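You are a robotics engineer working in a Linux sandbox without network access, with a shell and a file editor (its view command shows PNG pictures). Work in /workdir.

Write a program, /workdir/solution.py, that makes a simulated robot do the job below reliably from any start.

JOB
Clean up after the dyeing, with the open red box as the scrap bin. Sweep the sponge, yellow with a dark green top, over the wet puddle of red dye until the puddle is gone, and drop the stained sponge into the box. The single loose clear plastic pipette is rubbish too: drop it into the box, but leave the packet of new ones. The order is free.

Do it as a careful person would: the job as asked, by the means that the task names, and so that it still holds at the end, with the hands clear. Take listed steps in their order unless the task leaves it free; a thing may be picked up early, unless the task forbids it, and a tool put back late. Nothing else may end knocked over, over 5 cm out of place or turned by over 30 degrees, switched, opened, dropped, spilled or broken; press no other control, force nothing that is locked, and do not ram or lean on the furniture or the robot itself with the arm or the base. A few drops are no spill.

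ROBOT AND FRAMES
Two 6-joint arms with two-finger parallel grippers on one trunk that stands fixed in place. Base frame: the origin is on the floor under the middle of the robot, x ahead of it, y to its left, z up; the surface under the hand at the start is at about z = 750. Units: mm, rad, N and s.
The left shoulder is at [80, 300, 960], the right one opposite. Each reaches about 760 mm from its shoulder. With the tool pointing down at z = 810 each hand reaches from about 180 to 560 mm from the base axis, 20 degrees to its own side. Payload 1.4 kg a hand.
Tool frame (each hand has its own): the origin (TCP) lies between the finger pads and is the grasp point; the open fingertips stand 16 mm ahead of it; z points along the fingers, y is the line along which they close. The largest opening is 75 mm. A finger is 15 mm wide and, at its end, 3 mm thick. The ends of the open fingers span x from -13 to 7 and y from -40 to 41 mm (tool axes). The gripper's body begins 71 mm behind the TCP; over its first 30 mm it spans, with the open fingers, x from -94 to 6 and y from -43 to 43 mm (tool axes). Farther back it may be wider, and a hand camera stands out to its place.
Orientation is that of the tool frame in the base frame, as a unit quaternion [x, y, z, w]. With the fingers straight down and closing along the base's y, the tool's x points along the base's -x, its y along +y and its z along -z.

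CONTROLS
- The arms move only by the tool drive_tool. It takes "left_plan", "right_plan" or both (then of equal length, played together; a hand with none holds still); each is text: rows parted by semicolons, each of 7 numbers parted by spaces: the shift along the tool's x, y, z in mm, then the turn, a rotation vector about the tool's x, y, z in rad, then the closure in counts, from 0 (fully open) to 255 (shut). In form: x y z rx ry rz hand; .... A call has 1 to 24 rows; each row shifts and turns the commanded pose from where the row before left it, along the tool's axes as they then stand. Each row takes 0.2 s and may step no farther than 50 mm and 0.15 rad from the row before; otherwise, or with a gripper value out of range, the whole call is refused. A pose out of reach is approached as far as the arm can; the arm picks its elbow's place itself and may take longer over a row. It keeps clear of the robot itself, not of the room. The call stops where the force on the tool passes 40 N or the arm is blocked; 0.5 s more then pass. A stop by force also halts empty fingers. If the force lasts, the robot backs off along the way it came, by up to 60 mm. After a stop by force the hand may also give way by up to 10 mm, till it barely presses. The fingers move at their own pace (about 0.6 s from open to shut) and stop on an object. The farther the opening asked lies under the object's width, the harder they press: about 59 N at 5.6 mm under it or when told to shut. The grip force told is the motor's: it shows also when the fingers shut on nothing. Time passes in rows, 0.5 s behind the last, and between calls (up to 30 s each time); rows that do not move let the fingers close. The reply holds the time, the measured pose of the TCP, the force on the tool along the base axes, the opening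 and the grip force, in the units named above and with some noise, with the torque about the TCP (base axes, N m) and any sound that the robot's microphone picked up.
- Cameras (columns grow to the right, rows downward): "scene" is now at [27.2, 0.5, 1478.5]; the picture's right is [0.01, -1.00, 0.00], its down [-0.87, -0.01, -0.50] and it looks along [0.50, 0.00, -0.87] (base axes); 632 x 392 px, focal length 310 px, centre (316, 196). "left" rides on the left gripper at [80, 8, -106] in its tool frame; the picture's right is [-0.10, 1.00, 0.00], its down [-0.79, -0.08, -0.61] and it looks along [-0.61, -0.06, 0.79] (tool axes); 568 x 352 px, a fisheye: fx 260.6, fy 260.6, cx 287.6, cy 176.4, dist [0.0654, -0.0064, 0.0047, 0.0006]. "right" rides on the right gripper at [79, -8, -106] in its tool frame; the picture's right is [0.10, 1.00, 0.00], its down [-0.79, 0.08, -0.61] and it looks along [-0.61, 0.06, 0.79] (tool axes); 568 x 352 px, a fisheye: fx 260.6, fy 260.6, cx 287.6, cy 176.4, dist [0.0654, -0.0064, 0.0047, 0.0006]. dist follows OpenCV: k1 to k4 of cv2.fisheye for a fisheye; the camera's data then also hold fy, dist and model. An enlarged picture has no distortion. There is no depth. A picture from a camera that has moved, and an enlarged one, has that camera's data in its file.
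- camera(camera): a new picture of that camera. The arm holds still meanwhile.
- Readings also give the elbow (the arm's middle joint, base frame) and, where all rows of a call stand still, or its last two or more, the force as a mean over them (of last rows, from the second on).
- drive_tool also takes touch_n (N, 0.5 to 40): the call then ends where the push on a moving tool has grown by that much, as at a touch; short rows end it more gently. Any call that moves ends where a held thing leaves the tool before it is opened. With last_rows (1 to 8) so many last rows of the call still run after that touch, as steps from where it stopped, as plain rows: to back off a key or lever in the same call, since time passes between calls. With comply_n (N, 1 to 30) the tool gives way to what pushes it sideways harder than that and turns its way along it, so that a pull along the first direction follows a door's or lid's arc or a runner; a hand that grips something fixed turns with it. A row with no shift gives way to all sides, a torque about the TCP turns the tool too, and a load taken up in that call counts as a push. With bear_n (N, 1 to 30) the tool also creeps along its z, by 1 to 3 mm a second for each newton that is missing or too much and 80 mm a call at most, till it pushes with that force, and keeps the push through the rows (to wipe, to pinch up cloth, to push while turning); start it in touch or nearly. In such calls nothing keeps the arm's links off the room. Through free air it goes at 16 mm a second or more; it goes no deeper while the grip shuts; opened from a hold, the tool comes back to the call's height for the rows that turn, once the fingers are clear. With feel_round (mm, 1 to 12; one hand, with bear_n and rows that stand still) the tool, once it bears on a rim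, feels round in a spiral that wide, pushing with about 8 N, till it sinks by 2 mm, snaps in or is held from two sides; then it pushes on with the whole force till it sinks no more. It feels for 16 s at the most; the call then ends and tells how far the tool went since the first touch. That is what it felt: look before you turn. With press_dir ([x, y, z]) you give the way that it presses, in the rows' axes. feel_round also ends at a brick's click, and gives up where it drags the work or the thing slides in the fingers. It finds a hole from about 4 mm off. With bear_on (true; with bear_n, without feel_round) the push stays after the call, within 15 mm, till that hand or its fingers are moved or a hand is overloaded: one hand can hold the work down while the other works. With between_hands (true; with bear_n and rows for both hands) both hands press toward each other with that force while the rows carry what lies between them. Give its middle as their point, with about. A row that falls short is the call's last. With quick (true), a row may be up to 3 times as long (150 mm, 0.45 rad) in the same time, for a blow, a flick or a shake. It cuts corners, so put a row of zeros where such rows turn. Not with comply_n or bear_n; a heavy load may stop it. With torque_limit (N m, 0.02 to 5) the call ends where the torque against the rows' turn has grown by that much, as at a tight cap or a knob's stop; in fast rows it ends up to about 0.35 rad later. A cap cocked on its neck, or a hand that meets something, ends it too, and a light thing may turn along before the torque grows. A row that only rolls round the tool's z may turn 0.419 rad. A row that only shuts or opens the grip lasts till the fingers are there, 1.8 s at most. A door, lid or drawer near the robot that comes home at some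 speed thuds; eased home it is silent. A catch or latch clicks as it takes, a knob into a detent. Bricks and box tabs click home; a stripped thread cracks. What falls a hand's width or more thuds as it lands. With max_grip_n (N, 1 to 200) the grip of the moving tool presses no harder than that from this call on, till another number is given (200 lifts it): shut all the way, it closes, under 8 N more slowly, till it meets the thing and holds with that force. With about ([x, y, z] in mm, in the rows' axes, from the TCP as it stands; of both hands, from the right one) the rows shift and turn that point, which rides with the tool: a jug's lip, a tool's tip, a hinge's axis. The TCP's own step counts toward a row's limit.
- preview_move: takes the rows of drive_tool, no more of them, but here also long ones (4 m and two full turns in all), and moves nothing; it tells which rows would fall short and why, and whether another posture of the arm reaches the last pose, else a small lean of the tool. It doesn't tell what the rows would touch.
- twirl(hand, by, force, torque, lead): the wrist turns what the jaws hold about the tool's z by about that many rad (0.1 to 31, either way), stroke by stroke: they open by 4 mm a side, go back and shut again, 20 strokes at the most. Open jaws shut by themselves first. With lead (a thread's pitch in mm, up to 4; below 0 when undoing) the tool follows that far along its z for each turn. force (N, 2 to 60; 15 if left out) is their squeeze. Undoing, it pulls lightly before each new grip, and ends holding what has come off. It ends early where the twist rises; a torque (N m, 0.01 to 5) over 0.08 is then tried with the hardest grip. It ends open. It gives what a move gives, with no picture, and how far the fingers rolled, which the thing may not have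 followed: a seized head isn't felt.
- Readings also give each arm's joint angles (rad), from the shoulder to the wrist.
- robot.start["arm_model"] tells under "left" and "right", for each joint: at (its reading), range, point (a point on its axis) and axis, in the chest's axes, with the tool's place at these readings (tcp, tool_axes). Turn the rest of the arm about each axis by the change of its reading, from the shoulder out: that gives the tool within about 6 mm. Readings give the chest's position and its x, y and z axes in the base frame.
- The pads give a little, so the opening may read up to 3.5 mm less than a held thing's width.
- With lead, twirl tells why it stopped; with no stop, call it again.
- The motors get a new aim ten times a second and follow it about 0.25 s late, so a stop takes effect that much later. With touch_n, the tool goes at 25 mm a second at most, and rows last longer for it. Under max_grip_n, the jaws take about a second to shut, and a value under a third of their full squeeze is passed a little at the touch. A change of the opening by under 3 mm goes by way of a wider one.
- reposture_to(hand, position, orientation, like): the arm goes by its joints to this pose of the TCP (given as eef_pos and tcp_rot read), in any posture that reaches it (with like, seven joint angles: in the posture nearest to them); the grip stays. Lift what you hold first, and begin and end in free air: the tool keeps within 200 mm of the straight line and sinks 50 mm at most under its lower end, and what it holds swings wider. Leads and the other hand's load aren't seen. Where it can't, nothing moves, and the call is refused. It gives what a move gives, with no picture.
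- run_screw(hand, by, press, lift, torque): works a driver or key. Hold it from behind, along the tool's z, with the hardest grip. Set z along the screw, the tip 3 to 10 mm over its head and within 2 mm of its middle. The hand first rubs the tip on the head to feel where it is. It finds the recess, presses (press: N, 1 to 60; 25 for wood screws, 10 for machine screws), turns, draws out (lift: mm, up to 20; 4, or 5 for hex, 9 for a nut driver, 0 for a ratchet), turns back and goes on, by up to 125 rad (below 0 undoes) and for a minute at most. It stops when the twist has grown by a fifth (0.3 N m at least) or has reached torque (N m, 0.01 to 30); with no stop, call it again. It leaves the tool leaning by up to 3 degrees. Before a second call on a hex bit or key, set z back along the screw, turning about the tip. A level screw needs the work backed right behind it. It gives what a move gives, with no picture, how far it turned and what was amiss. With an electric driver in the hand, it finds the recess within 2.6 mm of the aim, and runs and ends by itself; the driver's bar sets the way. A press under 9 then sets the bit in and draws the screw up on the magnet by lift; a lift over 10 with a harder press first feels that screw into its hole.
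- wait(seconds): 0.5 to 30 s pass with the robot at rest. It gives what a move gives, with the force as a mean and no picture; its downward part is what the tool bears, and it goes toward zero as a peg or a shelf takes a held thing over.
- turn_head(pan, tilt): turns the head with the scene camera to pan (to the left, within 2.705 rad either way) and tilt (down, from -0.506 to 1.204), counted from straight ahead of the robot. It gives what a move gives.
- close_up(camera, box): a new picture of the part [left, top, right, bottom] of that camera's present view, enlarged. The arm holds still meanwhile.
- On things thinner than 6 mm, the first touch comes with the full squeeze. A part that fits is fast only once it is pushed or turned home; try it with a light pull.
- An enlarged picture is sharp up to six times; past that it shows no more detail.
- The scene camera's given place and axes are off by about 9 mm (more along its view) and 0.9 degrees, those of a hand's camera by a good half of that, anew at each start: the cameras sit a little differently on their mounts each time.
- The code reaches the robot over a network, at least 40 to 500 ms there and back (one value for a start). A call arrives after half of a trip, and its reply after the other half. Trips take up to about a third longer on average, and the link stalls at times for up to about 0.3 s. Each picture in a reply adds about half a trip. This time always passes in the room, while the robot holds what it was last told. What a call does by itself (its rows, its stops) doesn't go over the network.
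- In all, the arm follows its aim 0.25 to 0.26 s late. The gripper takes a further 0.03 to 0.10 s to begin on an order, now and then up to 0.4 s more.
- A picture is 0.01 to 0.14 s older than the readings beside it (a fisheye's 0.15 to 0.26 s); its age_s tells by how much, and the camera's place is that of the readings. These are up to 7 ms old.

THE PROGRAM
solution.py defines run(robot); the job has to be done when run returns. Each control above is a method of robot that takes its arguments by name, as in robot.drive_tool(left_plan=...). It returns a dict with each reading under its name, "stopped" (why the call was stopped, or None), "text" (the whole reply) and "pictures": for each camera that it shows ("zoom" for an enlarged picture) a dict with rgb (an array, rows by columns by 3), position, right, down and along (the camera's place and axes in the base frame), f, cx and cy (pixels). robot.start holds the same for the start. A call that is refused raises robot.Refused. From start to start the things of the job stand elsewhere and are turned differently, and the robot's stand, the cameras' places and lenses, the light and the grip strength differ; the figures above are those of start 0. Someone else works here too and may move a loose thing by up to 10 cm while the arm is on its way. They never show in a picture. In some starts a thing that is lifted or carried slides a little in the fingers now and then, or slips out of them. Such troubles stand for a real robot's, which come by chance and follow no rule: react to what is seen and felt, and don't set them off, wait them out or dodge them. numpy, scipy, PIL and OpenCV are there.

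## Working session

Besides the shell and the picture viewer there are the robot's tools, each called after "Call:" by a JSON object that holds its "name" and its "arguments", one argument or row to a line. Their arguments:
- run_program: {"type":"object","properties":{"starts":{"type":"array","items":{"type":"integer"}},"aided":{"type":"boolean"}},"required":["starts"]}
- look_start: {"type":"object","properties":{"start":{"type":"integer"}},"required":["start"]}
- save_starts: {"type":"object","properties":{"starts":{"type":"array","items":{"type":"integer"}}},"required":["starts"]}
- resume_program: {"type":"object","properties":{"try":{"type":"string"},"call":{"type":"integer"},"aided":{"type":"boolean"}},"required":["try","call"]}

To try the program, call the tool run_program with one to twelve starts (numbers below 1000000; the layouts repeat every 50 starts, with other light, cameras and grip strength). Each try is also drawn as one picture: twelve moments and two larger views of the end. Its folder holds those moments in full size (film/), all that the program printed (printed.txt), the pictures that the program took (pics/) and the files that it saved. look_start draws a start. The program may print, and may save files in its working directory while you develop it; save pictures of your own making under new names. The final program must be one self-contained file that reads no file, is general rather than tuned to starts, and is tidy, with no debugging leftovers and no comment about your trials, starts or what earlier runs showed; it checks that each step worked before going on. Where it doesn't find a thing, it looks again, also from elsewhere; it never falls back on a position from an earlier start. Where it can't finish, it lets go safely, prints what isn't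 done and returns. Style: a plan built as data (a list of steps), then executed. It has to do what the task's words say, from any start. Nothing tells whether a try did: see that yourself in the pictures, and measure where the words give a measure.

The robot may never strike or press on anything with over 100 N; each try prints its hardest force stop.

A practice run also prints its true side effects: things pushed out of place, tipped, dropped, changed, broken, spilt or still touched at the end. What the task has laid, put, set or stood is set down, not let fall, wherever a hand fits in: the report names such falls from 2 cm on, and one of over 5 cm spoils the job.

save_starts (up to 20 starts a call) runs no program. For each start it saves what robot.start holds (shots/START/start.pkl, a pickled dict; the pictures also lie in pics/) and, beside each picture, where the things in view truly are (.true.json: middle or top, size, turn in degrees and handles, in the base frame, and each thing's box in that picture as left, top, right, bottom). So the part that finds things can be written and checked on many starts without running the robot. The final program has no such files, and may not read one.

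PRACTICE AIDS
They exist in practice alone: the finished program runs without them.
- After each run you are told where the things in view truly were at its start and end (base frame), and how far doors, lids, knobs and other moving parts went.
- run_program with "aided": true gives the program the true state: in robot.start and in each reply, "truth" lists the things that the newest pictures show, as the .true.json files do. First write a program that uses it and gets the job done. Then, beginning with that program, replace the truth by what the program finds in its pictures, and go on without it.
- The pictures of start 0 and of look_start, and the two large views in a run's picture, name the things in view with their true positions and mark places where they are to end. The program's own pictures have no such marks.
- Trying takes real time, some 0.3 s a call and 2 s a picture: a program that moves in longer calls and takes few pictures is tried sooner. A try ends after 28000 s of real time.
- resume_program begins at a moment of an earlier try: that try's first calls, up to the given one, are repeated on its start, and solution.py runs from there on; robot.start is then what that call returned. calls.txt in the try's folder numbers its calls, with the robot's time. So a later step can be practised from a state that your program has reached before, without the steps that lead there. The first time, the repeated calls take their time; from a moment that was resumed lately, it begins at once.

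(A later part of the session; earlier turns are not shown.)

```bash
cd /workdir/dev && wc -l p*.py && cat p3_arm.py
```

```text
  105 p1_geo.py
  346 p2_see.py
  289 p3_arm.py
  583 p4_job.py
 1323 total


# ---------------------------------------------------------------- the arms

FINGERS_DOWN = np.diag([-1.0, 1.0, -1.0])
TIP = np.array([-2.0, 0.0, 16.0])            # middle of the fingertips, in tool axes
WIDE_OPEN = 75.0
TRAVEL_FLOOR = RIM + 35                      # nothing on the hand goes lower than this on the way


def tool_rotation(yaw, pitch, roll=0.0):
    """Fingers down and facing along yaw, then leant forward by pitch and sideways by roll."""
    angles = np.stack(np.broadcast_arrays(yaw, roll, np.negative(pitch)), -1)
    return Rotation.from_euler('ZXY', angles).as_matrix() @ FINGERS_DOWN


def finger_shape(gap, side):
    """Points over one finger, in tool axes: a wedge that grows wider and thicker from its tip."""
    layers = []
    for height in np.linspace(0, 84, 12):
        width, thickness = max(16, 8 + 0.8 * height), np.interp(height, [15, 32, 70], [3, 6.5, 22])
        along = 6 - np.linspace(0, width, int(2.5 + width / 9))
        layers.append(grid(along, side * (gap / 2 + np.r_[0, thickness]), [16 - height]))
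    return np.vstack(layers)


def hand_shape(gap):
    """Points over the fingers, body and camera of a hand, in tool axes."""
    parts = [finger_shape(gap, -1), finger_shape(gap, 1)]
    parts.append(grid(np.linspace(-96, 8, 7), np.linspace(-48, 48, 7), [-72, -90, -108]))
    parts.append(grid([-80, -43, -6], [-36, 0, 36], [-130, -160, -190, -220]))
    parts.append(grid([62, 80, 98], [-25, -8, 8, 25], [-124, -106, -88]))
    parts.append(grid([15, 30, 45], [0], [-125]))
    return np.vstack(parts)


def placed(points, position, rotation):
    """Tool-frame points in the base frame, for one pose or for many."""
    return points @ np.swapaxes(rotation, -1, -2) + np.asarray(position)[..., None, :]


def box_clearance(box, points):
    """The least distance of each set of points from the four walls of the box."""
    local = abs((points - box.place) @ turned(box.yaw))[..., :2] - BOX_HALF
    sideways = np.where(local.max(-1) < 0, -local.max(-1) - 2, np.linalg.norm(np.maximum(local, 0), axis=-1))
    return np.hypot(sideways, np.maximum(points[..., 2] - RIM, 0)).min(-1)


class Obstacles:
    """The tall things beside which the hands work: the box, and the pot if it has been seen."""

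    def __init__(self, box, pot):
        self.box, self.pot = box, pot
        self.pot_points = pot and cKDTree(np.vstack(pot_parts(pot)))

    def clearance(self, points):
        """The room left by each set of points. Room to the pot counts for more, since less of it is needed."""
        room = box_clearance(self.box, points)
        if self.pot:
            room = np.minimum(room, 3 * self.pot_points.query(points, distance_upper_bound=14)[0].min(-1) - 4)
        return room


class Arm:
    """The reach of one arm. A posture is (swing, wrist radius, wrist height, lean, side lean, roll)."""

    FOREARM_BEND = 0.24

    def __init__(self, start, side):
        model = start['arm_model'][side]
        joints = np.array(model['point']) + start['chest position']
        tcp = np.array(model['tcp']) + start['chest position']
        wrist = np.r_[joints[6][:2], joints[5][2]]
        self.base = np.r_[joints[0][:2], 0.0]
        self.shoulder = np.array([np.linalg.norm((joints[1] - joints[0])[:2]), joints[1][2]])
        self.upper, self.fore = np.linalg.norm(joints[3] - joints[1]), np.linalg.norm(joints[4] - joints[3])
        self.link = np.linalg.norm(wrist - joints[4])
        self.wrist = np.array(model['tool_axes']) @ (wrist - tcp)
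        self.bend_limit, self.roll_limit = model['range'][4][1], model['range'][6][1]

    def bearing(self, place):
        return np.arctan2(*(place - self.base)[1::-1])

    def distance(self, place):
        return np.linalg.norm((place - self.base)[..., :2], axis=-1)

    def posture(self, position, rotation):
        wrist = position + rotation @ self.wrist - self.base
        swing = np.arctan2(wrist[..., 1], wrist[..., 0])
        local = turned(-swing) @ rotation @ FINGERS_DOWN
        lean = np.arctan2(-local[..., 0, 2], local[..., 2, 2])
        return np.stack([swing, np.hypot(wrist[..., 0], wrist[..., 1]) - self.link * np.sin(lean),
                         wrist[..., 2] + self.link * np.cos(lean), lean,
                         np.arcsin(np.clip(-local[..., 1, 2], -1, 1)),
                         np.arctan2(local[..., 1, 0], local[..., 1, 1])], -1)

    def pose(self, posture):
        swing, radius, height, lean, side, roll = posture
        rotation = turned(swing) @ Rotation.from_euler('YXZ', [-lean, side, roll]).as_matrix() @ FINGERS_DOWN
        wrist = heading(swing) * (radius + self.link * np.sin(lean)) + UP * (height - self.link * np.cos(lean))
        return self.base + wrist - rotation @ self.wrist, rotation

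    def slack(self, position, rotation):
        """How far these poses are inside the arm's reach and joint ranges, in mm or its like."""
        _, radius, height, lean, side, roll = np.moveaxis(self.posture(position, rotation), -1, 0)
        out, up = radius - self.shoulder[0], height - self.shoulder[1]
        stretch = np.hypot(out, up)
        cosine = (self.fore ** 2 + stretch ** 2 - self.upper ** 2) / (2 * self.fore * stretch)
        bend = np.pi - lean - np.arctan2(out, up) - np.arccos(np.clip(cosine, -1, 1)) - self.FOREARM_BEND
        return np.minimum.reduce([self.upper + self.fore - stretch, out - 120, 200 * (self.bend_limit - abs(bend)),
                                  200 * (1.2 - abs(side)), 200 * (self.roll_limit - abs(roll))])

    def drawn_in(self, position, rotation):
        """This pose, brought nearer if it is a little out of reach."""
        for _ in range(20):
            if self.slack(position, rotation) > 3:
                break
            position = position - 3 * heading(self.bearing(position))
        return position, rotation


class Hand:
    """One arm with its gripper and camera."""

    def __init__(self, robot, side):
        self.robot, self.side, self.arm = robot, side, Arm(robot.start, side)
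        self.gains = wood_gains(robot.start['pictures'][side]['rgb'])
        self.camera_shift = None
        self.opening = WIDE_OPEN
        self.load = None
        self.read(robot.start)

    def read(self, reply):
        self.position = np.array(reply[self.side + '_eef_pos'], float)
        self.rotation = Rotation.from_quat(reply[self.side + '_tcp_rot']).as_matrix()
        self.gap = reply[self.side + '_finger_gap']
        self.squeeze = reply[self.side + '_finger_force']
        self.borne = reply[self.side + '_contact_force'][2]

    def look(self):
        picture = take_picture(self.robot, self.side, self.gains)
        if self.camera_shift is not None:
            picture['position'] = picture['position'] + self.rotation @ self.camera_shift
        return picture

    def tip(self):
        return self.position + self.rotation @ TIP

    def finger_outlines(self):
        """The two fingers in the base frame, made a little thicker than they are."""
        return [placed(np.vstack([finger_shape(self.gap + more, side) for more in (-4, 4)]) + [0, 0, 2],
                       self.position, self.rotation) for side in (-1, 1)]

    def shape(self):
        points = hand_shape(max(self.gap, self.opening))
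        return np.vstack([points, self.load.points]) if self.load else points

    def play(self, steps, **options):
        """Run rows of (shift, turn). Returns why the arm stopped early, if it did."""
        counts = round(255 * (1 - self.opening / WIDE_OPEN))
        for first in range(0, len(steps), 24):
            plan = '; '.join(' '.join('%.4f' % value for value in step) + ' %d' % counts
                             for step in steps[first:first + 24])
            reply = self.robot.drive_tool(**{self.side + '_plan': plan}, **options)
            self.read(reply)
            if reply['stopped']:
                return reply['stopped']
        return None

    def steps(self, poses, stride):
        """Rows that lead from the measured pose through these poses."""
        position, rotation, steps = self.position, self.rotation, []
        for goal, facing in poses:
            turn = Rotation.from_matrix(rotation.T @ facing).as_rotvec()
            count = int(max(1, np.ceil(np.linalg.norm(goal - position) / stride), np.ceil(np.linalg.norm(turn) / 0.13)))
            for i in range(count):
                axes = rotation @ Rotation.from_rotvec(turn * i / count).as_matrix()
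                steps.append(np.r_[(goal - position) @ axes, turn] / count)
            position, rotation = goal, facing
        return steps

    def follow(self, poses, stride=30.0, **options):
        stopped = self.play(self.steps(poses, stride), **options)
        if stopped:
            raise Trouble('the %s hand was stopped: %s' % (self.side, stopped))

    def move(self, position, rotation, tolerance=6.0, stride=20.0):
        """Go straight there, then make up for what the soft joints fell short. Lifts off what it lands on."""
        shift = position - self.position
        for _ in range(6):
            self.follow([(self.position + shift, rotation)], stride)
            miss = position - self.position
            if np.linalg.norm(miss) < tolerance:
                return
            if miss[2] < 0 and self.borne > 9:
                self.follow([(self.position + 50 * UP, self.rotation)])
                raise Trouble('the %s hand meets something on its way down' % self.side)
            shift = miss.clip(-30, 30) * (1.0 if miss @ shift > 0 else 0.7)
        if np.linalg.norm(miss) > tolerance + 12:
            raise Trouble('the %s hand does not get where it should' % self.side)

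    def raised(self, position, rotation):
        """This pose lifted to the height of travel."""
        lowest = placed(self.shape(), position, rotation)[:, 2].min()
        return self.arm.drawn_in(position + UP * max(0.0, TRAVEL_FLOOR - lowest), rotation)

    def rise(self):
        position, rotation = self.raised(self.position, self.rotation)
        if position[2] > self.position[2] + 60:
            self.move(*self.arm.drawn_in(self.position + 55 * UP, rotation), tolerance=25)
        if position[2] > self.position[2] + 5:
            self.move(position, rotation, tolerance=12)

    def travel(self, position, rotation):
        """Rise, and go over everything on the table to above this pose, swinging while the arm is short."""
        self.rise()
        goal = self.raised(position, rotation)
        start, end = self.arm.posture(self.position, self.rotation), self.arm.posture(*goal)
        t = np.linspace(0, 1, 101)[:, None]
        outward = np.sign(self.arm.distance(goal[0]) - self.arm.distance(self.position))
        postures = start + (end - start) * (t + outward * t * (1 - t) * [1, -1, 0, -1, 0, 0])
        effort = np.cumsum((abs(np.diff(postures, axis=0)) / [0.07, 30, 30, 0.09, 0.09, 0.11]).max(1))
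        path = [self.raised(*self.arm.pose(postures[i])) for i in np.searchsorted(effort, np.arange(1, effort[-1]))]
        self.follow(path + [goal], stride=45)

    def park(self):
        """Go out of the head camera's way; a load is kept over the table, in case it slips."""
        position = np.array([490.0, 380.0, 920.0] if self.load else [270.0, 450.0, 930.0])
        position[1] *= 1 if self.side == 'left' else -1
        if np.linalg.norm(self.position - position) > 40:
            self.travel(position, tool_rotation(self.arm.bearing(position), self.load.grasp.pitch if self.load else 0))

    def fingers(self, opening, **options):
        if opening != self.opening:
            self.opening = opening
            self.play([np.zeros(6)], **options)

    def pause(self):
        self.read(self.robot.wait(seconds=1.0))

    def let_go(self, opening):
        self.load = None
        self.fingers(opening)
        self.pause()
        self.rise()

    def swing(self, turn):
        """Take the hand's weight off the table, and turn it about the upright through its fingertips."""
        if turn:
            self.follow([(self.position + 12 * UP, self.rotation)])
            facing = turned(turn) @ self.rotation
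            self.follow([self.arm.drawn_in(self.tip() - facing @ TIP, facing)])

    def bearing_down(self, force):
        return {'bear_n': force, 'press_dir': (-UP @ self.rotation).tolist()}

    def touch_down(self, force):
        """Sink until the hand bears lightly on what is under it."""
        for _ in range(3):
            height = self.position[2]
            self.play([np.zeros(6)] * 7, **self.bearing_down(force))
            if height - self.position[2] < 8:
                return

    def holds(self):
        """Whether the fingers have a firm hold of a load."""
        return bool(self.load) and self.gap > self.load.kind.gaps[0] and self.squeeze > 3

    def confirm_hold(self, when):
        if not self.holds():
            raise Trouble('the %s slips %s' % (self.load.kind.name, when))


def balanced(picture, gains):
    return dict(picture, rgb=(picture['rgb'] * gains).astype(np.float32))


def take_picture(robot, camera, gains):
    return balanced(robot.camera(camera=camera)['pictures'][camera], gains)


def take_close_up(robot, camera, gains, frame, points):
    """An enlarged picture of these points; frame is a whole picture from the camera's present place."""
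    size = np.array(frame['rgb'].shape[1::-1])
    pixels = project(frame, points)
    low = np.clip(pixels.min(0), 0, size - 40)
    high = np.clip(pixels.max(0), low + 40, size)
    reply = robot.close_up(camera=camera, box=[int(value) for value in (*low, *high)])
    return balanced(reply['pictures']['zoom'], gains)
```

```bash
cd /workdir/dev && cat p4_job.py
```

```text
# ---------------------------------------------------------------- choosing poses

PIPETTE_OPENING = 27.0                       # the fingers' opening around the pipette
GRIP = 18.0
STROKE, LANE = 45.0, 15.0                    # half a wiping stroke, and how far the strokes lie apart
# Where along the pipette it may be pinched, and what each place costs: only the bulb gives a hold to carry it by.
PINCHES = {BULB: 0.0, 25.0: 28.0, 45.0: 28.0, 57.0: 34.0, 68.0: 56.0}

# A pose of the tool; for a grasp also its forward lean, what it costs, and where along the pipette it is.
Choice = namedtuple('Choice', 'position rotation pitch cost along', defaults=(0.0, 0.0, 0.0))
# What a hand holds: its kind, its outline in tool axes, and the pose at which it was picked up.
Load = namedtuple('Load', 'kind points grasp')
# A kind of load: the fingers' gaps in a firm hold, their opening to let it go, the margin that it
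# needs inside the box, and what makes a good fall.
Kind = namedtuple('Kind', 'name gaps opening margin fall_cost')


def lacking(value, wanted):
    return np.maximum(wanted - value, 0)


def cheapest(choices):
    return min(filter(None, choices), key=lambda choice: choice.cost, default=None)


def plan_grasp(hand, spot, yaw, opening, obstacles, best_pitch, keep):
    """The best pose with the fingertips at spot and the hand facing along yaw or against it, or None.

    keep is an earlier choice whose rotation is to be kept if it can be.
    """
    yaw, pitch, roll = grid([yaw, yaw + np.pi], np.radians(range(0, 39, 3)), np.radians(span(27, 3))).T
    rotations = tool_rotation(yaw, pitch, roll)
    positions = spot - rotations @ TIP
    slack = np.minimum(*(hand.arm.slack(positions + UP * lift, rotations) for lift in (0, 60)))
    clearance, reached = np.zeros(len(yaw)), slack > 4
    points = placed(hand_shape(opening), positions[reached], rotations[reached])
    clearance[reached] = np.minimum(obstacles.clearance(points), obstacles.clearance(points + 22 * UP))
    cost = (35 * abs(pitch - best_pitch) + 45 * abs(roll) + 300 * roll ** 2
            + 10 * abs(wrapped(yaw - hand.arm.bearing(spot)))
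            + 0.6 * lacking(slack, 25) + 0.7 * lacking(clearance, 28) + 4 * lacking(clearance, 14))
    if keep:
        cost += 40 * Rotation.from_matrix(keep.rotation.T @ rotations).magnitude()
    best = np.argmin(np.where(clearance > 7, cost, np.inf))
    return Choice(positions[best], rotations[best], pitch[best], cost[best]) if clearance[best] > 7 else None


def sponge_grasp(hand, sponge, depth, obstacles, keep=None):
    spot = np.r_[sponge.place[:2], TABLE + sponge.size[2] - depth]
    return plan_grasp(hand, spot, sponge.yaw, WIDE_OPEN, obstacles, 0.35, keep)


def pinch_spot(pipette, along):
    return np.r_[pipette.place[:2], TABLE + 1] + along * heading(pipette.yaw)


def pipette_line(pipette):
    return pipette.place + np.outer(np.linspace(-PIPETTE_HALF, PIPETTE_HALF, 17), heading(pipette.yaw))


def pipette_grasp(hand, pipette, along, obstacles, best_pitch, keep=None):
    grasp = plan_grasp(hand, pinch_spot(pipette, along), pipette.yaw, PIPETTE_OPENING, obstacles, best_pitch, keep)
    return grasp and grasp._replace(along=along, cost=grasp.cost + PINCHES[along])


def plan_swing(pipette, grasp, obstacles):
    """The turn about its pinch that a pipette needs, if any, before it can be taken by the bulb and lifted."""
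    bodies = [np.vstack([pipette_line(pipette) + UP * height for height in range(10, 100, 6)]),
              placed(hand_shape(10), grasp.position, grasp.rotation)]
    if grasp.along != BULB:
        facing = tool_rotation(pipette.yaw, 0.2)
        bodies.append(placed(hand_shape(PIPETTE_OPENING + 12), pinch_spot(pipette, BULB) - facing @ TIP, facing))
    pivot, turns = pinch_spot(pipette, grasp.along), span(0.7, 0.1)
    cramped = sum(lacking(obstacles.clearance(placed(body - pivot, pivot, turned(turns))), 16) for body in bodies)
    return turns[np.argmin(cramped + 12 * abs(turns))]


def pipette_fall_cost(points):
    """For pipettes in the box's axes: best is one that goes in bulb first and has a diagonal to topple along."""
    line = points[:, -1] - points[:, 0]
    toward = line[:, :2] / np.linalg.norm(line[:, :2], axis=1, keepdims=True)
    run = ((BOX_HALF - np.sign(toward) * points[:, 0, :2]) / np.maximum(abs(toward), 1e-6)).min(1)
    return 0.5 * (lacking(run, 140) + lacking(line[:, 2], 100) + lacking(140, line[:, 2]))


def sponge_fall_cost(points):
    """For sponges in the box's axes: best is one that lies level."""
    return 0.2 * np.ptp(points[..., 2], axis=1)


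PIPETTE = Kind('pipette', (7, 15), 40.0, 28.0, pipette_fall_cost)
SPONGE = Kind('sponge', (14, 68), 72.0, 17.0, sponge_fall_cost)


def pipette_load(pipette, grasp):
    return Load(PIPETTE, (pipette_line(pipette)[::4] - grasp.position) @ grasp.rotation, grasp)


def sponge_load(sponge, grasp):
    corners = grid(*[[-half, half] for half in sponge.size / 2]) @ turned(sponge.yaw).T + sponge.place
    return Load(SPONGE, (corners - grasp.position) @ grasp.rotation, grasp)


def plan_drop(hand, load, box, least_margin):
    """The best pose from which to let the load fall into the box, or None.

    The load's lower end is at the rim or under it, and at least least_margin inside the walls.
    Higher parts may be nearer to the walls, since they follow it in.
    """
    angles = np.radians(grid(-np.arange(0, 81, 5), span(36, 9), span(63, 9)))
    rotations = turned(hand.arm.bearing(box.place)) @ Rotation.from_euler('YXZ', angles).as_matrix() @ FINGERS_DOWN
    outline = load.points @ np.swapaxes(turned(-box.yaw) @ rotations, 1, 2)
    bottom = outline[..., 2:].min(1, keepdims=True)
    leeway = 0.2 * (outline[..., 2:] - bottom)
    low, high = (outline[..., :2] + leeway).min(1), (outline[..., :2] - leeway).max(1)
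    shifts = grid(span(30, 6), span(30, 6), [12, 0, -12, -26, -40])
    margins = (BOX_HALF - 2 - (high - low)[:, None] / 2 - abs(shifts[:, :2])).min(-1)
    turn, shift = np.nonzero(margins >= least_margin)
    origins, rotations = shifts[shift] - np.c_[(low + high) / 2, bottom[:, 0]][turn], rotations[turn]
    positions = origins @ turned(box.yaw).T + np.r_[box.place[:2], RIM]
    slack = np.minimum(*(hand.arm.slack(positions + UP * lift, rotations) for lift in (0, 25 - shifts[shift, 2:])))
    cost = (load.kind.fall_cost(outline[turn] + origins[:, None]) + 2 * lacking(margins[turn, shift], load.kind.margin)
            + lacking(slack, 22) + 0.25 * shifts[shift, 2] + 15 * abs(rotations[:, 2, 1]) + 10 * rotations[:, 2, 2])
    order = np.flatnonzero(slack > 5)
    order = order[np.argsort(cost[order])]
    shape = hand_shape(load.kind.opening)
    for first in range(0, len(order), 500):
        batch = order[first:first + 500]
        points = placed(shape, positions[batch], rotations[batch])
        beside = (abs((points - box.place) @ turned(box.yaw))[..., :2] > BOX_HALF).any(-1)
        clear = batch[(box_clearance(box, points) > 16) & ~(beside & (points[..., 2] < RIM - 15)).any(1)]
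        if len(clear):
            return Choice(positions[clear[0]], rotations[clear[0]])
    return None


def plan_wipe(hand, spot, obstacles):
    """The pose with the sponge flat over this spot from which strokes to both sides are free."""
    turn, ahead, aside = grid(np.radians(span(100, 10)), span(32, 8), span(36, 12)).T
    yaws = hand.arm.bearing(spot) + turn
    rotations = tool_rotation(yaws, hand.load.grasp.pitch)
    outline = hand.load.points @ np.swapaxes(rotations, 1, 2)
    middles = spot - np.c_[outline.mean(1)[:, :2], outline.min(1)[:, 2]]
    middles += ahead[:, None] * heading(yaws) + aside[:, None] * rotations[..., 1]
    slack, clearance = [], []
    for along, across in grid([-LANE, LANE], [-STROKE, 0, STROKE]):
        ends = middles + along * heading(yaws) + across * rotations[..., 1]
        slack.append(hand.arm.slack(ends, rotations))
        clearance.append(obstacles.clearance(placed(hand.shape(), ends, rotations)))
    slack, clearance = np.min(slack, 0), np.min(clearance, 0)
    cost = 10 * abs(turn) + abs(ahead) + 0.7 * abs(aside) + 0.6 * lacking(slack, 30) + 2 * lacking(clearance, 30)
    cost[(slack < -10) | (clearance < 12)] = np.inf
    best = np.argmin(cost)
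    if np.isinf(cost[best]):
        raise Trouble('the dye is out of reach')
    return Choice(middles[best], rotations[best])


def plan_set_down(giver, taker, picture, obstacles):
    """Where giver can lay the pipette on bare wood so that taker can pick it up by the bulb, or None."""
    area, step = (270, 760, -330, 130), 2.0
    view, _ = top_view(picture, area, TABLE, step)
    bare = cv2.morphologyEx((colours(view)['wood'] > 0.5).astype(np.uint8), cv2.MORPH_CLOSE, np.ones((2, 2)))
    room = cv2.distanceTransform(np.pad(bare, 1), cv2.DIST_L2, 3)[1:-1, 1:-1] * step
    x, y, yaw, tilt = grid(range(300, 620, 12), range(-240, 100, 12), np.radians(span(110, 10)), [0, 0.1, 0.2]).T
    bulbs = np.c_[x, y, np.full(len(x), TABLE + 1)]
    along = np.linspace(-PIPETTE_HALF, PIPETTE_HALF, 12) - BULB
    cells = (bulbs[:, None] + along[:, None] * heading(yaw)[:, None] - [area[0], area[2], 0])[..., 1::-1] / step + 0.5
    free = (np.vstack([sample(room, part) for part in np.array_split(cells, 4)]) - 14 * (along < 30)).min(1)
    backward = giver.load.points[-1, 0] > giver.load.points[0, 0]
    rotations = tool_rotation(yaw + np.pi * backward, giver.load.grasp.pitch + (-tilt if backward else tilt))
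    positions = bulbs - rotations @ TIP
    theirs = tool_rotation(yaw, np.clip((taker.arm.distance(bulbs) - 430) / 260, 0.1, 0.5))
    slack = np.minimum(giver.arm.slack(positions + 40 * UP, rotations),
                       taker.arm.slack(bulbs - theirs @ TIP + 60 * UP, theirs))
    cost = (2 * lacking(free, 35) + lacking(slack, 25) + 8 * abs(yaw) + 100 * tilt
            + 0.15 * np.maximum(taker.arm.distance(bulbs) - 470, 0))
    hopeful = np.flatnonzero((free > 12) & (slack > 8))
    hopeful = hopeful[np.argsort(cost[hopeful])[:600]]
    for facing in (rotations[hopeful], theirs[hopeful]):
        clearance = obstacles.clearance(placed(hand_shape(PIPETTE.opening), bulbs[hopeful] - facing @ TIP, facing))
        cost[hopeful] += np.where(clearance > 15, lacking(clearance, 35), np.inf)
    return cheapest(Choice(positions[i], rotations[i], cost=cost[i]) for i in hopeful if np.isfinite(cost[i]))


# ---------------------------------------------------------------- the job

class Job:
    """The hands, the head camera, what is known of the table, and the steps that clean it."""

    HEAD_POSES = [(0.0, 0.95), (-0.3, 0.85), (0.3, 1.05)]
    BIN_AREA = (270.0, 900.0, -380.0, 130.0)
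    PIPETTE_AREAS = [(300.0, 760.0, 0.0, 460.0), (270.0, 730.0, -340.0, 160.0), (500.0, 900.0, -380.0, 220.0)]

    def __init__(self, robot):
        self.robot = robot
        self.left, self.right = self.hands = Hand(robot, 'left'), Hand(robot, 'right')
        self.gains = wood_gains(robot.start['pictures']['scene']['rgb'])
        self.head, self.frame = None, None
        self.offset = np.zeros(3)            # from where the head camera sees things to where the hands find them
        self.box = self.pot = self.puddle = None
        self.sponge_depth = 21.0             # how far the fingertips go down its sides
        self.sponge_used = False

    # looking

    def turn_head(self, head):
        if head != self.head:
            self.robot.turn_head(pan=head[0], tilt=head[1])
            self.head, self.frame = head, take_picture(self.robot, 'scene', self.gains)

    def view(self, area, height=0.0):
        """An enlarged head picture of this part of the table."""
        corners = grid(area[:2], area[2:], [TABLE, TABLE + height])
        picture = take_close_up(self.robot, 'scene', self.gains, self.frame, corners)
        return dict(picture, position=picture['position'] + self.offset)

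    def clear_view(self):
        for hand in self.hands:
            hand.park()

    def search(self, name, find):
        """Look for something with the hands out of the way, if need be from several head poses."""
        self.clear_view()
        for head in self.HEAD_POSES:
            self.turn_head(head)
            found = find()
            if found:
                return found
        raise Trouble('the %s is not to be seen' % name)

    def trim(self, shift):
        """Shift all that the head camera sees, so that it agrees with what a hand has found."""
        shift = shift * [1, 1, 0]
        self.offset = self.offset + shift
        self.box, self.pot, self.puddle = (thing and thing._replace(place=thing.place + shift)
                                           for thing in (self.box, self.pot, self.puddle))

    def close_in(self, name, from_head, from_hand):
        """Find a thing with the head camera and then with a hand's, and trim the head camera by the difference.

        A large difference may be a moved thing, so it counts only if the head sees the thing in the same place again.
        """
        before = None
        for _ in range(3):
            self.locate_box()
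            seen = self.search(name, from_head)
            hand, grasp, found = from_hand(seen)
            if apart(found, seen) < 24 or before and apart(seen, before) < 5:
                self.trim(found.place - seen.place)
                return hand, grasp, found
            before = seen
        raise Trouble('the %s does not stay put' % name)

    def obstacles(self):
        return Obstacles(self.box, self.pot)

    def locate_box(self):
        self.box = self.search('box', lambda: find_box(self.view(self.BIN_AREA, BOX_HEIGHT)))

    def box_is_in_place(self):
        """Look at the box again past the arms."""
        seen = find_box(self.view(around(self.box.place, 190), BOX_HEIGHT))
        return bool(seen and apart(seen, self.box) < 10
                    and abs(wrapped(seen.yaw - self.box.yaw, np.pi / 2)) < 0.15)

    def loose_sponge(self):
        for area in (self.BIN_AREA, WORK_AREA):
            picture = self.view(area)
            sponge = find_sponge(picture, WORK_AREA)
            if sponge and not behind_box(picture, self.box, sponge.place[None, None]).all():
                return sponge
        return None

    def loose_pipette(self):
        """The pipette, unless it is in the box. The pot is looked for along with it, since it may hide a part."""
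        for area in self.PIPETTE_AREAS:
            picture = self.view(area, 60)
            self.pot = find_pot(picture, area) or self.pot
            bodies = [box_corners(self.box), *(pot_outlines(self.pot) if self.pot else [])]
            rough = find_pipette(picture, area, 0.55, bodies)
            if rough:
                near = around(rough.place, 105)
                pipette = find_pipette(self.view(near), near, 0.68, bodies, rough.yaw + span(0.2, 0.04))
                if pipette:
                    return pipette
        return None

    def pipette_under(self, hand, expected, along):
        bodies, yaws = [box_corners(self.box), *hand.finger_outlines()], expected.yaw + span(0.2, 0.04)
        return find_pipette(hand.look(), around(expected.place, 135), 0.48, bodies, yaws, along)

    # handling

    def holder(self, kind):
        """The hand that has a firm hold of this kind of thing, if any. A load that is slipping is put back."""
        for hand in self.hands:
            if not hand.holds():
                self.put_back(hand)
        return next((hand for hand in self.hands if hand.load and hand.load.kind is kind), None)

    def put_back(self, hand):
        """Set down what is between the fingers, if anything, where it was picked up."""
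        if hand.load:
            hand.pause()
            if hand.gap > 1.5:
                self.set_down(hand, hand.load.grasp)
            hand.load = None

    def hover(self, hand, grasp, name, find):
        """Look for a thing with the hand's camera from above its grasp, if need be from several heights."""
        if not grasp:
            raise Trouble('the %s is out of reach' % name)
        for attempt, back in enumerate((70, 110, 90)):
            position = grasp.position + 25 * UP - back * grasp.rotation[:, 2]
            if not attempt:
                hand.travel(position, grasp.rotation)
                hand.fingers(WIDE_OPEN)
            hand.move(position, grasp.rotation, tolerance=5)
            found = find()
            if found:
                return hand, grasp, found
        raise Trouble('the %s is not where it was' % name)

    def grip(self, hand, load):
        opening = hand.opening
        hand.fingers(0.0, max_grip_n=GRIP)
        if not load.kind.gaps[0] < hand.gap < load.kind.gaps[1]:
            gap = hand.gap
            hand.fingers(opening)
            raise Trouble('the fingers shut to %.0f mm, not on the %s' % (gap, load.kind.name))
        hand.load = load

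    def lift(self, hand):
        hand.rise()
        hand.confirm_hold('as it is lifted')
        return hand

    def hover_over_sponge(self, sponge):
        hand = self.right
        return self.hover(hand, sponge_grasp(hand, sponge, self.sponge_depth, self.obstacles()), 'sponge',
                          lambda: find_sponge(hand.look(), around(sponge.place, 130)))

    def straddle_sponge(self):
        """Lower the open fingers on both sides of the sponge, once a close look shows them to be over it."""
        hand, grasp, sponge = self.close_in('sponge', self.loose_sponge, self.hover_over_sponge)
        close = False
        for _ in range(7):
            aim, before = sponge, grasp
            grasp = sponge_grasp(hand, aim, self.sponge_depth, self.obstacles(), before)
            if not grasp:
                raise Trouble('the sponge is out of reach')
            if np.linalg.norm(grasp.position - before.position) > 35:
                hand.travel(grasp.position, grasp.rotation)
            hand.move(grasp.position + (self.sponge_depth + (11 if close else 26)) * UP, grasp.rotation, tolerance=3)
            sponge = find_sponge(hand.look(), around(aim.place, 130))
            if not sponge:
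                raise Trouble('the sponge is not where it was')
            miss = abs((sponge.place - hand.tip()) @ turned(aim.yaw))
            if close and miss[0] < 8 and miss[1] < 3.2 and abs(wrapped(sponge.yaw - aim.yaw, np.pi)) < 0.12:
                grasp = grasp._replace(position=grasp.position + sponge.place - aim.place)
                hand.move(grasp.position, grasp.rotation, tolerance=3, stride=8)
                return hand, grasp, sponge
            close = apart(sponge, aim) < 12
        raise Trouble('the hand does not come to rest over the sponge')

    def pick_sponge(self):
        """Grip the sponge across its width; if it has to be taken again, the grip goes deeper."""
        hand, grasp, sponge = self.straddle_sponge()
        self.sponge_depth = min(self.sponge_depth + 3, 27.0)
        self.grip(hand, sponge_load(sponge, grasp))
        return self.lift(hand)

    def pipette_taker(self, pipette):
        """The hand and grasp for the pipette; best is one from which it gets to the box without changing hands."""
        obstacles, options = self.obstacles(), []
        for hand in self.hands:
            grasp = cheapest(pipette_grasp(hand, pipette, along, obstacles, 0.1) for along in PINCHES)
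            if grasp and grasp.along == BULB and not plan_drop(hand, pipette_load(pipette, grasp), self.box, 22):
                grasp = pipette_grasp(hand, pipette, BULB, obstacles, 0.45)
                grasp = grasp._replace(cost=grasp.cost + 40)
            options.append((hand, grasp))
        return min(options, key=lambda option: option[1].cost if option[1] else np.inf)

    def hover_over_pipette(self, pipette):
        hand, grasp = self.pipette_taker(pipette)
        return self.hover(hand, grasp, 'pipette', lambda: self.pipette_under(hand, pipette, grasp.along))

    def straddle_pipette(self):
        """Set the fingertips down on both sides of the pipette, once a close look shows them to be over it."""
        hand, grasp, pipette = self.close_in('pipette', self.loose_pipette, self.hover_over_pipette)
        hand.fingers(PIPETTE_OPENING)
        for _ in range(5):
            aim, grasp = pipette, pipette_grasp(hand, pipette, grasp.along, self.obstacles(), grasp.pitch, grasp)
            if not grasp:
                raise Trouble('the pipette is out of reach')
            hand.move(grasp.position + 22 * UP, grasp.rotation, tolerance=2.5, stride=15)
            pipette = self.pipette_under(hand, aim, grasp.along)
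            if not pipette or apart(pipette, aim) > 14:
                raise Trouble('the pipette is not where it was')
            self.trim(pipette.place - aim.place)
            miss = abs((pinch_spot(pipette, grasp.along) - hand.tip()) @ turned(aim.yaw))
            if miss[0] < 6 and miss[1] < 3.2 and abs(wrapped(pipette.yaw - aim.yaw)) < 0.1:
                hand.move(hand.position - 14 * UP, grasp.rotation, tolerance=15, stride=6)
                hand.touch_down(2)
                return hand, grasp._replace(position=grasp.position + pipette.place - aim.place), pipette
        raise Trouble('the hand does not come to rest over the pipette')

    def pick_pipette(self):
        """Lift the pipette by its bulb. If the pot is in the way, first swing it out by the part that is free."""
        for _ in range(4):
            hand, grasp, pipette = self.straddle_pipette()
            if grasp.along == BULB:
                self.grip(hand, pipette_load(pipette, grasp))
            else:
                hand.fingers(13.0)
                hand.touch_down(2)
                hand.fingers(0.0, max_grip_n=GRIP)
            hand.swing(plan_swing(pipette, grasp, self.obstacles()))
            if hand.load:
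                return self.lift(hand)
            hand.let_go(18.0)
        raise Trouble('the pipette does not come clear of the pot')

    def set_down(self, hand, place):
        hand.travel(place.position, place.rotation)
        hand.move(place.position + 25 * UP, place.rotation, tolerance=4)
        hand.move(place.position + 8 * UP, place.rotation, tolerance=15, stride=6)
        hand.touch_down(2)
        hand.let_go(hand.load.kind.opening)

    def hand_over(self, hand):
        """Lay the pipette where the other hand can take it. False if there is no room for that."""
        self.locate_box()
        other = self.right if hand is self.left else self.left
        place = plan_set_down(hand, other, self.view(self.BIN_AREA), self.obstacles())
        if place:
            self.set_down(hand, place)
        return place is not None

    def drop_in_box(self, hand, margins):
        """Lower the load into the box and let go. False if this hand cannot get it there."""
        settled = False
        for _ in range(5):
            drop = next(filter(None, (plan_drop(hand, hand.load, self.box, margin) for margin in margins)), None)
            if not drop:
                return False
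            hand.travel(drop.position, drop.rotation)
            hand.move(*hand.raised(drop.position, drop.rotation), tolerance=5)
            hand.confirm_hold('on the way to the box')
            if settled or self.box_is_in_place():
                break
            before = self.box
            self.locate_box()
            settled = apart(self.box, before) < 4
        else:
            raise Trouble('the box does not stay put')
        try:
            hand.move(drop.position, drop.rotation, tolerance=5, stride=10)
        except Trouble:
            if hand.holds():                 # a load that slips out here falls into the box anyway
                raise
        hand.let_go(hand.load.kind.opening)
        return True

    def rub(self, hand, spot):
        """Sweep the sponge to and fro over this spot, bearing lightly on the table.

        The drag makes the hand trail its aim, so each stroke is made longer by what the last ones fell short.
        """
        flat = plan_wipe(hand, spot, self.obstacles())
        hand.travel(flat.position, flat.rotation)
        hand.move(flat.position + 15 * UP, flat.rotation, tolerance=4)
        hand.confirm_hold('on the way to the puddle')
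        hand.touch_down(3)
        self.sponge_used = True
        across = flat.rotation[:, 1]
        along = np.cross(across, UP)
        strain = np.zeros(3)                 # by how much the aim has run ahead of the hand
        lags = {1: 22.0, -1: 22.0}
        for lane, side in grid([0, 0, LANE, LANE, 0, -LANE, -LANE], [1, -1]):
            reach = side * (STROKE + lags[side]) - strain @ across
            end = np.r_[flat.position[:2], hand.position[2]] + lane * along + reach * across
            hand.follow([(end, hand.rotation)], stride=20, **hand.bearing_down(4))
            strain += (end - hand.position) * [1, 1, 0]
            lags[side] = np.clip((lags[side] + side * strain @ across) / 2, 0, 45)
            if not hand.holds():
                break
        hand.follow([(hand.position - strain + 70 * UP, flat.rotation)])
        hand.confirm_hold('while wiping')

    # steps

    def get_ready(self):
        """Move the hands out of the view, and find out how their cameras sit."""
        self.turn_head(self.HEAD_POSES[0])
        for hand in self.hands:
            pictures = [balanced(self.robot.start['pictures'][hand.side], hand.gains)]
            hand.park()
            for turn in (0.4, -0.8, 0.0):
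                if hand.camera_shift is None:
                    pictures.append(hand.look())
                    hand.camera_shift = camera_shift(pictures, hand.position, hand.rotation, hand.gap)
                if hand.camera_shift is None:
                    hand.move(hand.position, turned(turn) @ hand.rotation)
        self.locate_box()

    def bin_pipette(self):
        """Bring the pipette to the box, by way of the table if the hand that has it cannot reach."""
        for _ in range(2):
            hand = self.holder(PIPETTE) or self.pick_pipette()
            if self.drop_in_box(hand, (22,) if hand is self.left else (22, 14, 8)):
                break
            if not self.hand_over(hand) and self.drop_in_box(hand, (14, 8)):
                break
        else:
            raise Trouble('neither hand gets the pipette to the box')
        self.locate_box()
        if self.loose_pipette():
            raise Trouble('the pipette lies outside the box')

    def wipe_puddle(self):
        """Wipe until the wood looks clean and a further round changes nothing."""
        if not self.puddle:
            self.puddle = self.search('puddle', lambda: find_puddle(self.view(self.BIN_AREA), self.box))
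        hand = self.holder(SPONGE) or self.pick_sponge()
        puddle = self.puddle
        area, aim, before = around(puddle.place, 100), puddle.place, None
        for _ in range(5):
            if not self.box_is_in_place():
                self.locate_box()
            self.rub(hand, aim)
            stain = self.search('wiped spot', lambda: find_stain(self.view(area), puddle, self.box))
            if stain.drop is None and stain.strength < 0.06 and before and (before.map - stain.map).max() < 0.012:
                return
            aim, before = puddle.place if stain.drop is None else stain.drop, stain
        self.set_down(hand, plan_wipe(hand, puddle.place, self.obstacles()))
        raise Trouble('some dye is left on the table, so the sponge needs a new grip')

    def bin_sponge(self):
        if not self.drop_in_box(self.holder(SPONGE) or self.pick_sponge(), (12, 6, 0)):
            raise Trouble('the box is out of reach')
        self.clear_view()
        if self.loose_sponge():
            raise Trouble('the sponge lies outside the box')

    def stand_clear(self):
        """Put back whatever is still held, and move the hands away."""
        for hand in self.hands:
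            self.put_back(hand)
        self.clear_view()


# A step is tried so many times, provided that the job has what it needs by then.
Step = namedtuple('Step', 'goal action tries needs')

PLAN = [
    Step('find the box', Job.get_ready, tries=2, needs=[]),
    Step('drop the pipette into the box', Job.bin_pipette, tries=6, needs=['box']),
    Step('move the hands clear', Job.stand_clear, tries=2, needs=[]),
    Step('wipe up the puddle', Job.wipe_puddle, tries=6, needs=['box']),
    Step('drop the sponge into the box', Job.bin_sponge, tries=6, needs=['box', 'sponge_used']),
    Step('move the hands clear', Job.stand_clear, tries=2, needs=[]),
]


def carry_out(job, step):
    if not all(getattr(job, need) for need in step.needs):
        return False
    for _ in range(step.tries):
        try:
            step.action(job)
            return True
        except (Trouble, job.robot.Refused) as trouble:
            print('%s: %s' % (step.goal, trouble))
    return False


def run(robot):
    job = Job(robot)
    for step in PLAN:
        print('%s: %s' % (step.goal, 'done' if carry_out(job, step) else 'NOT DONE'))
```

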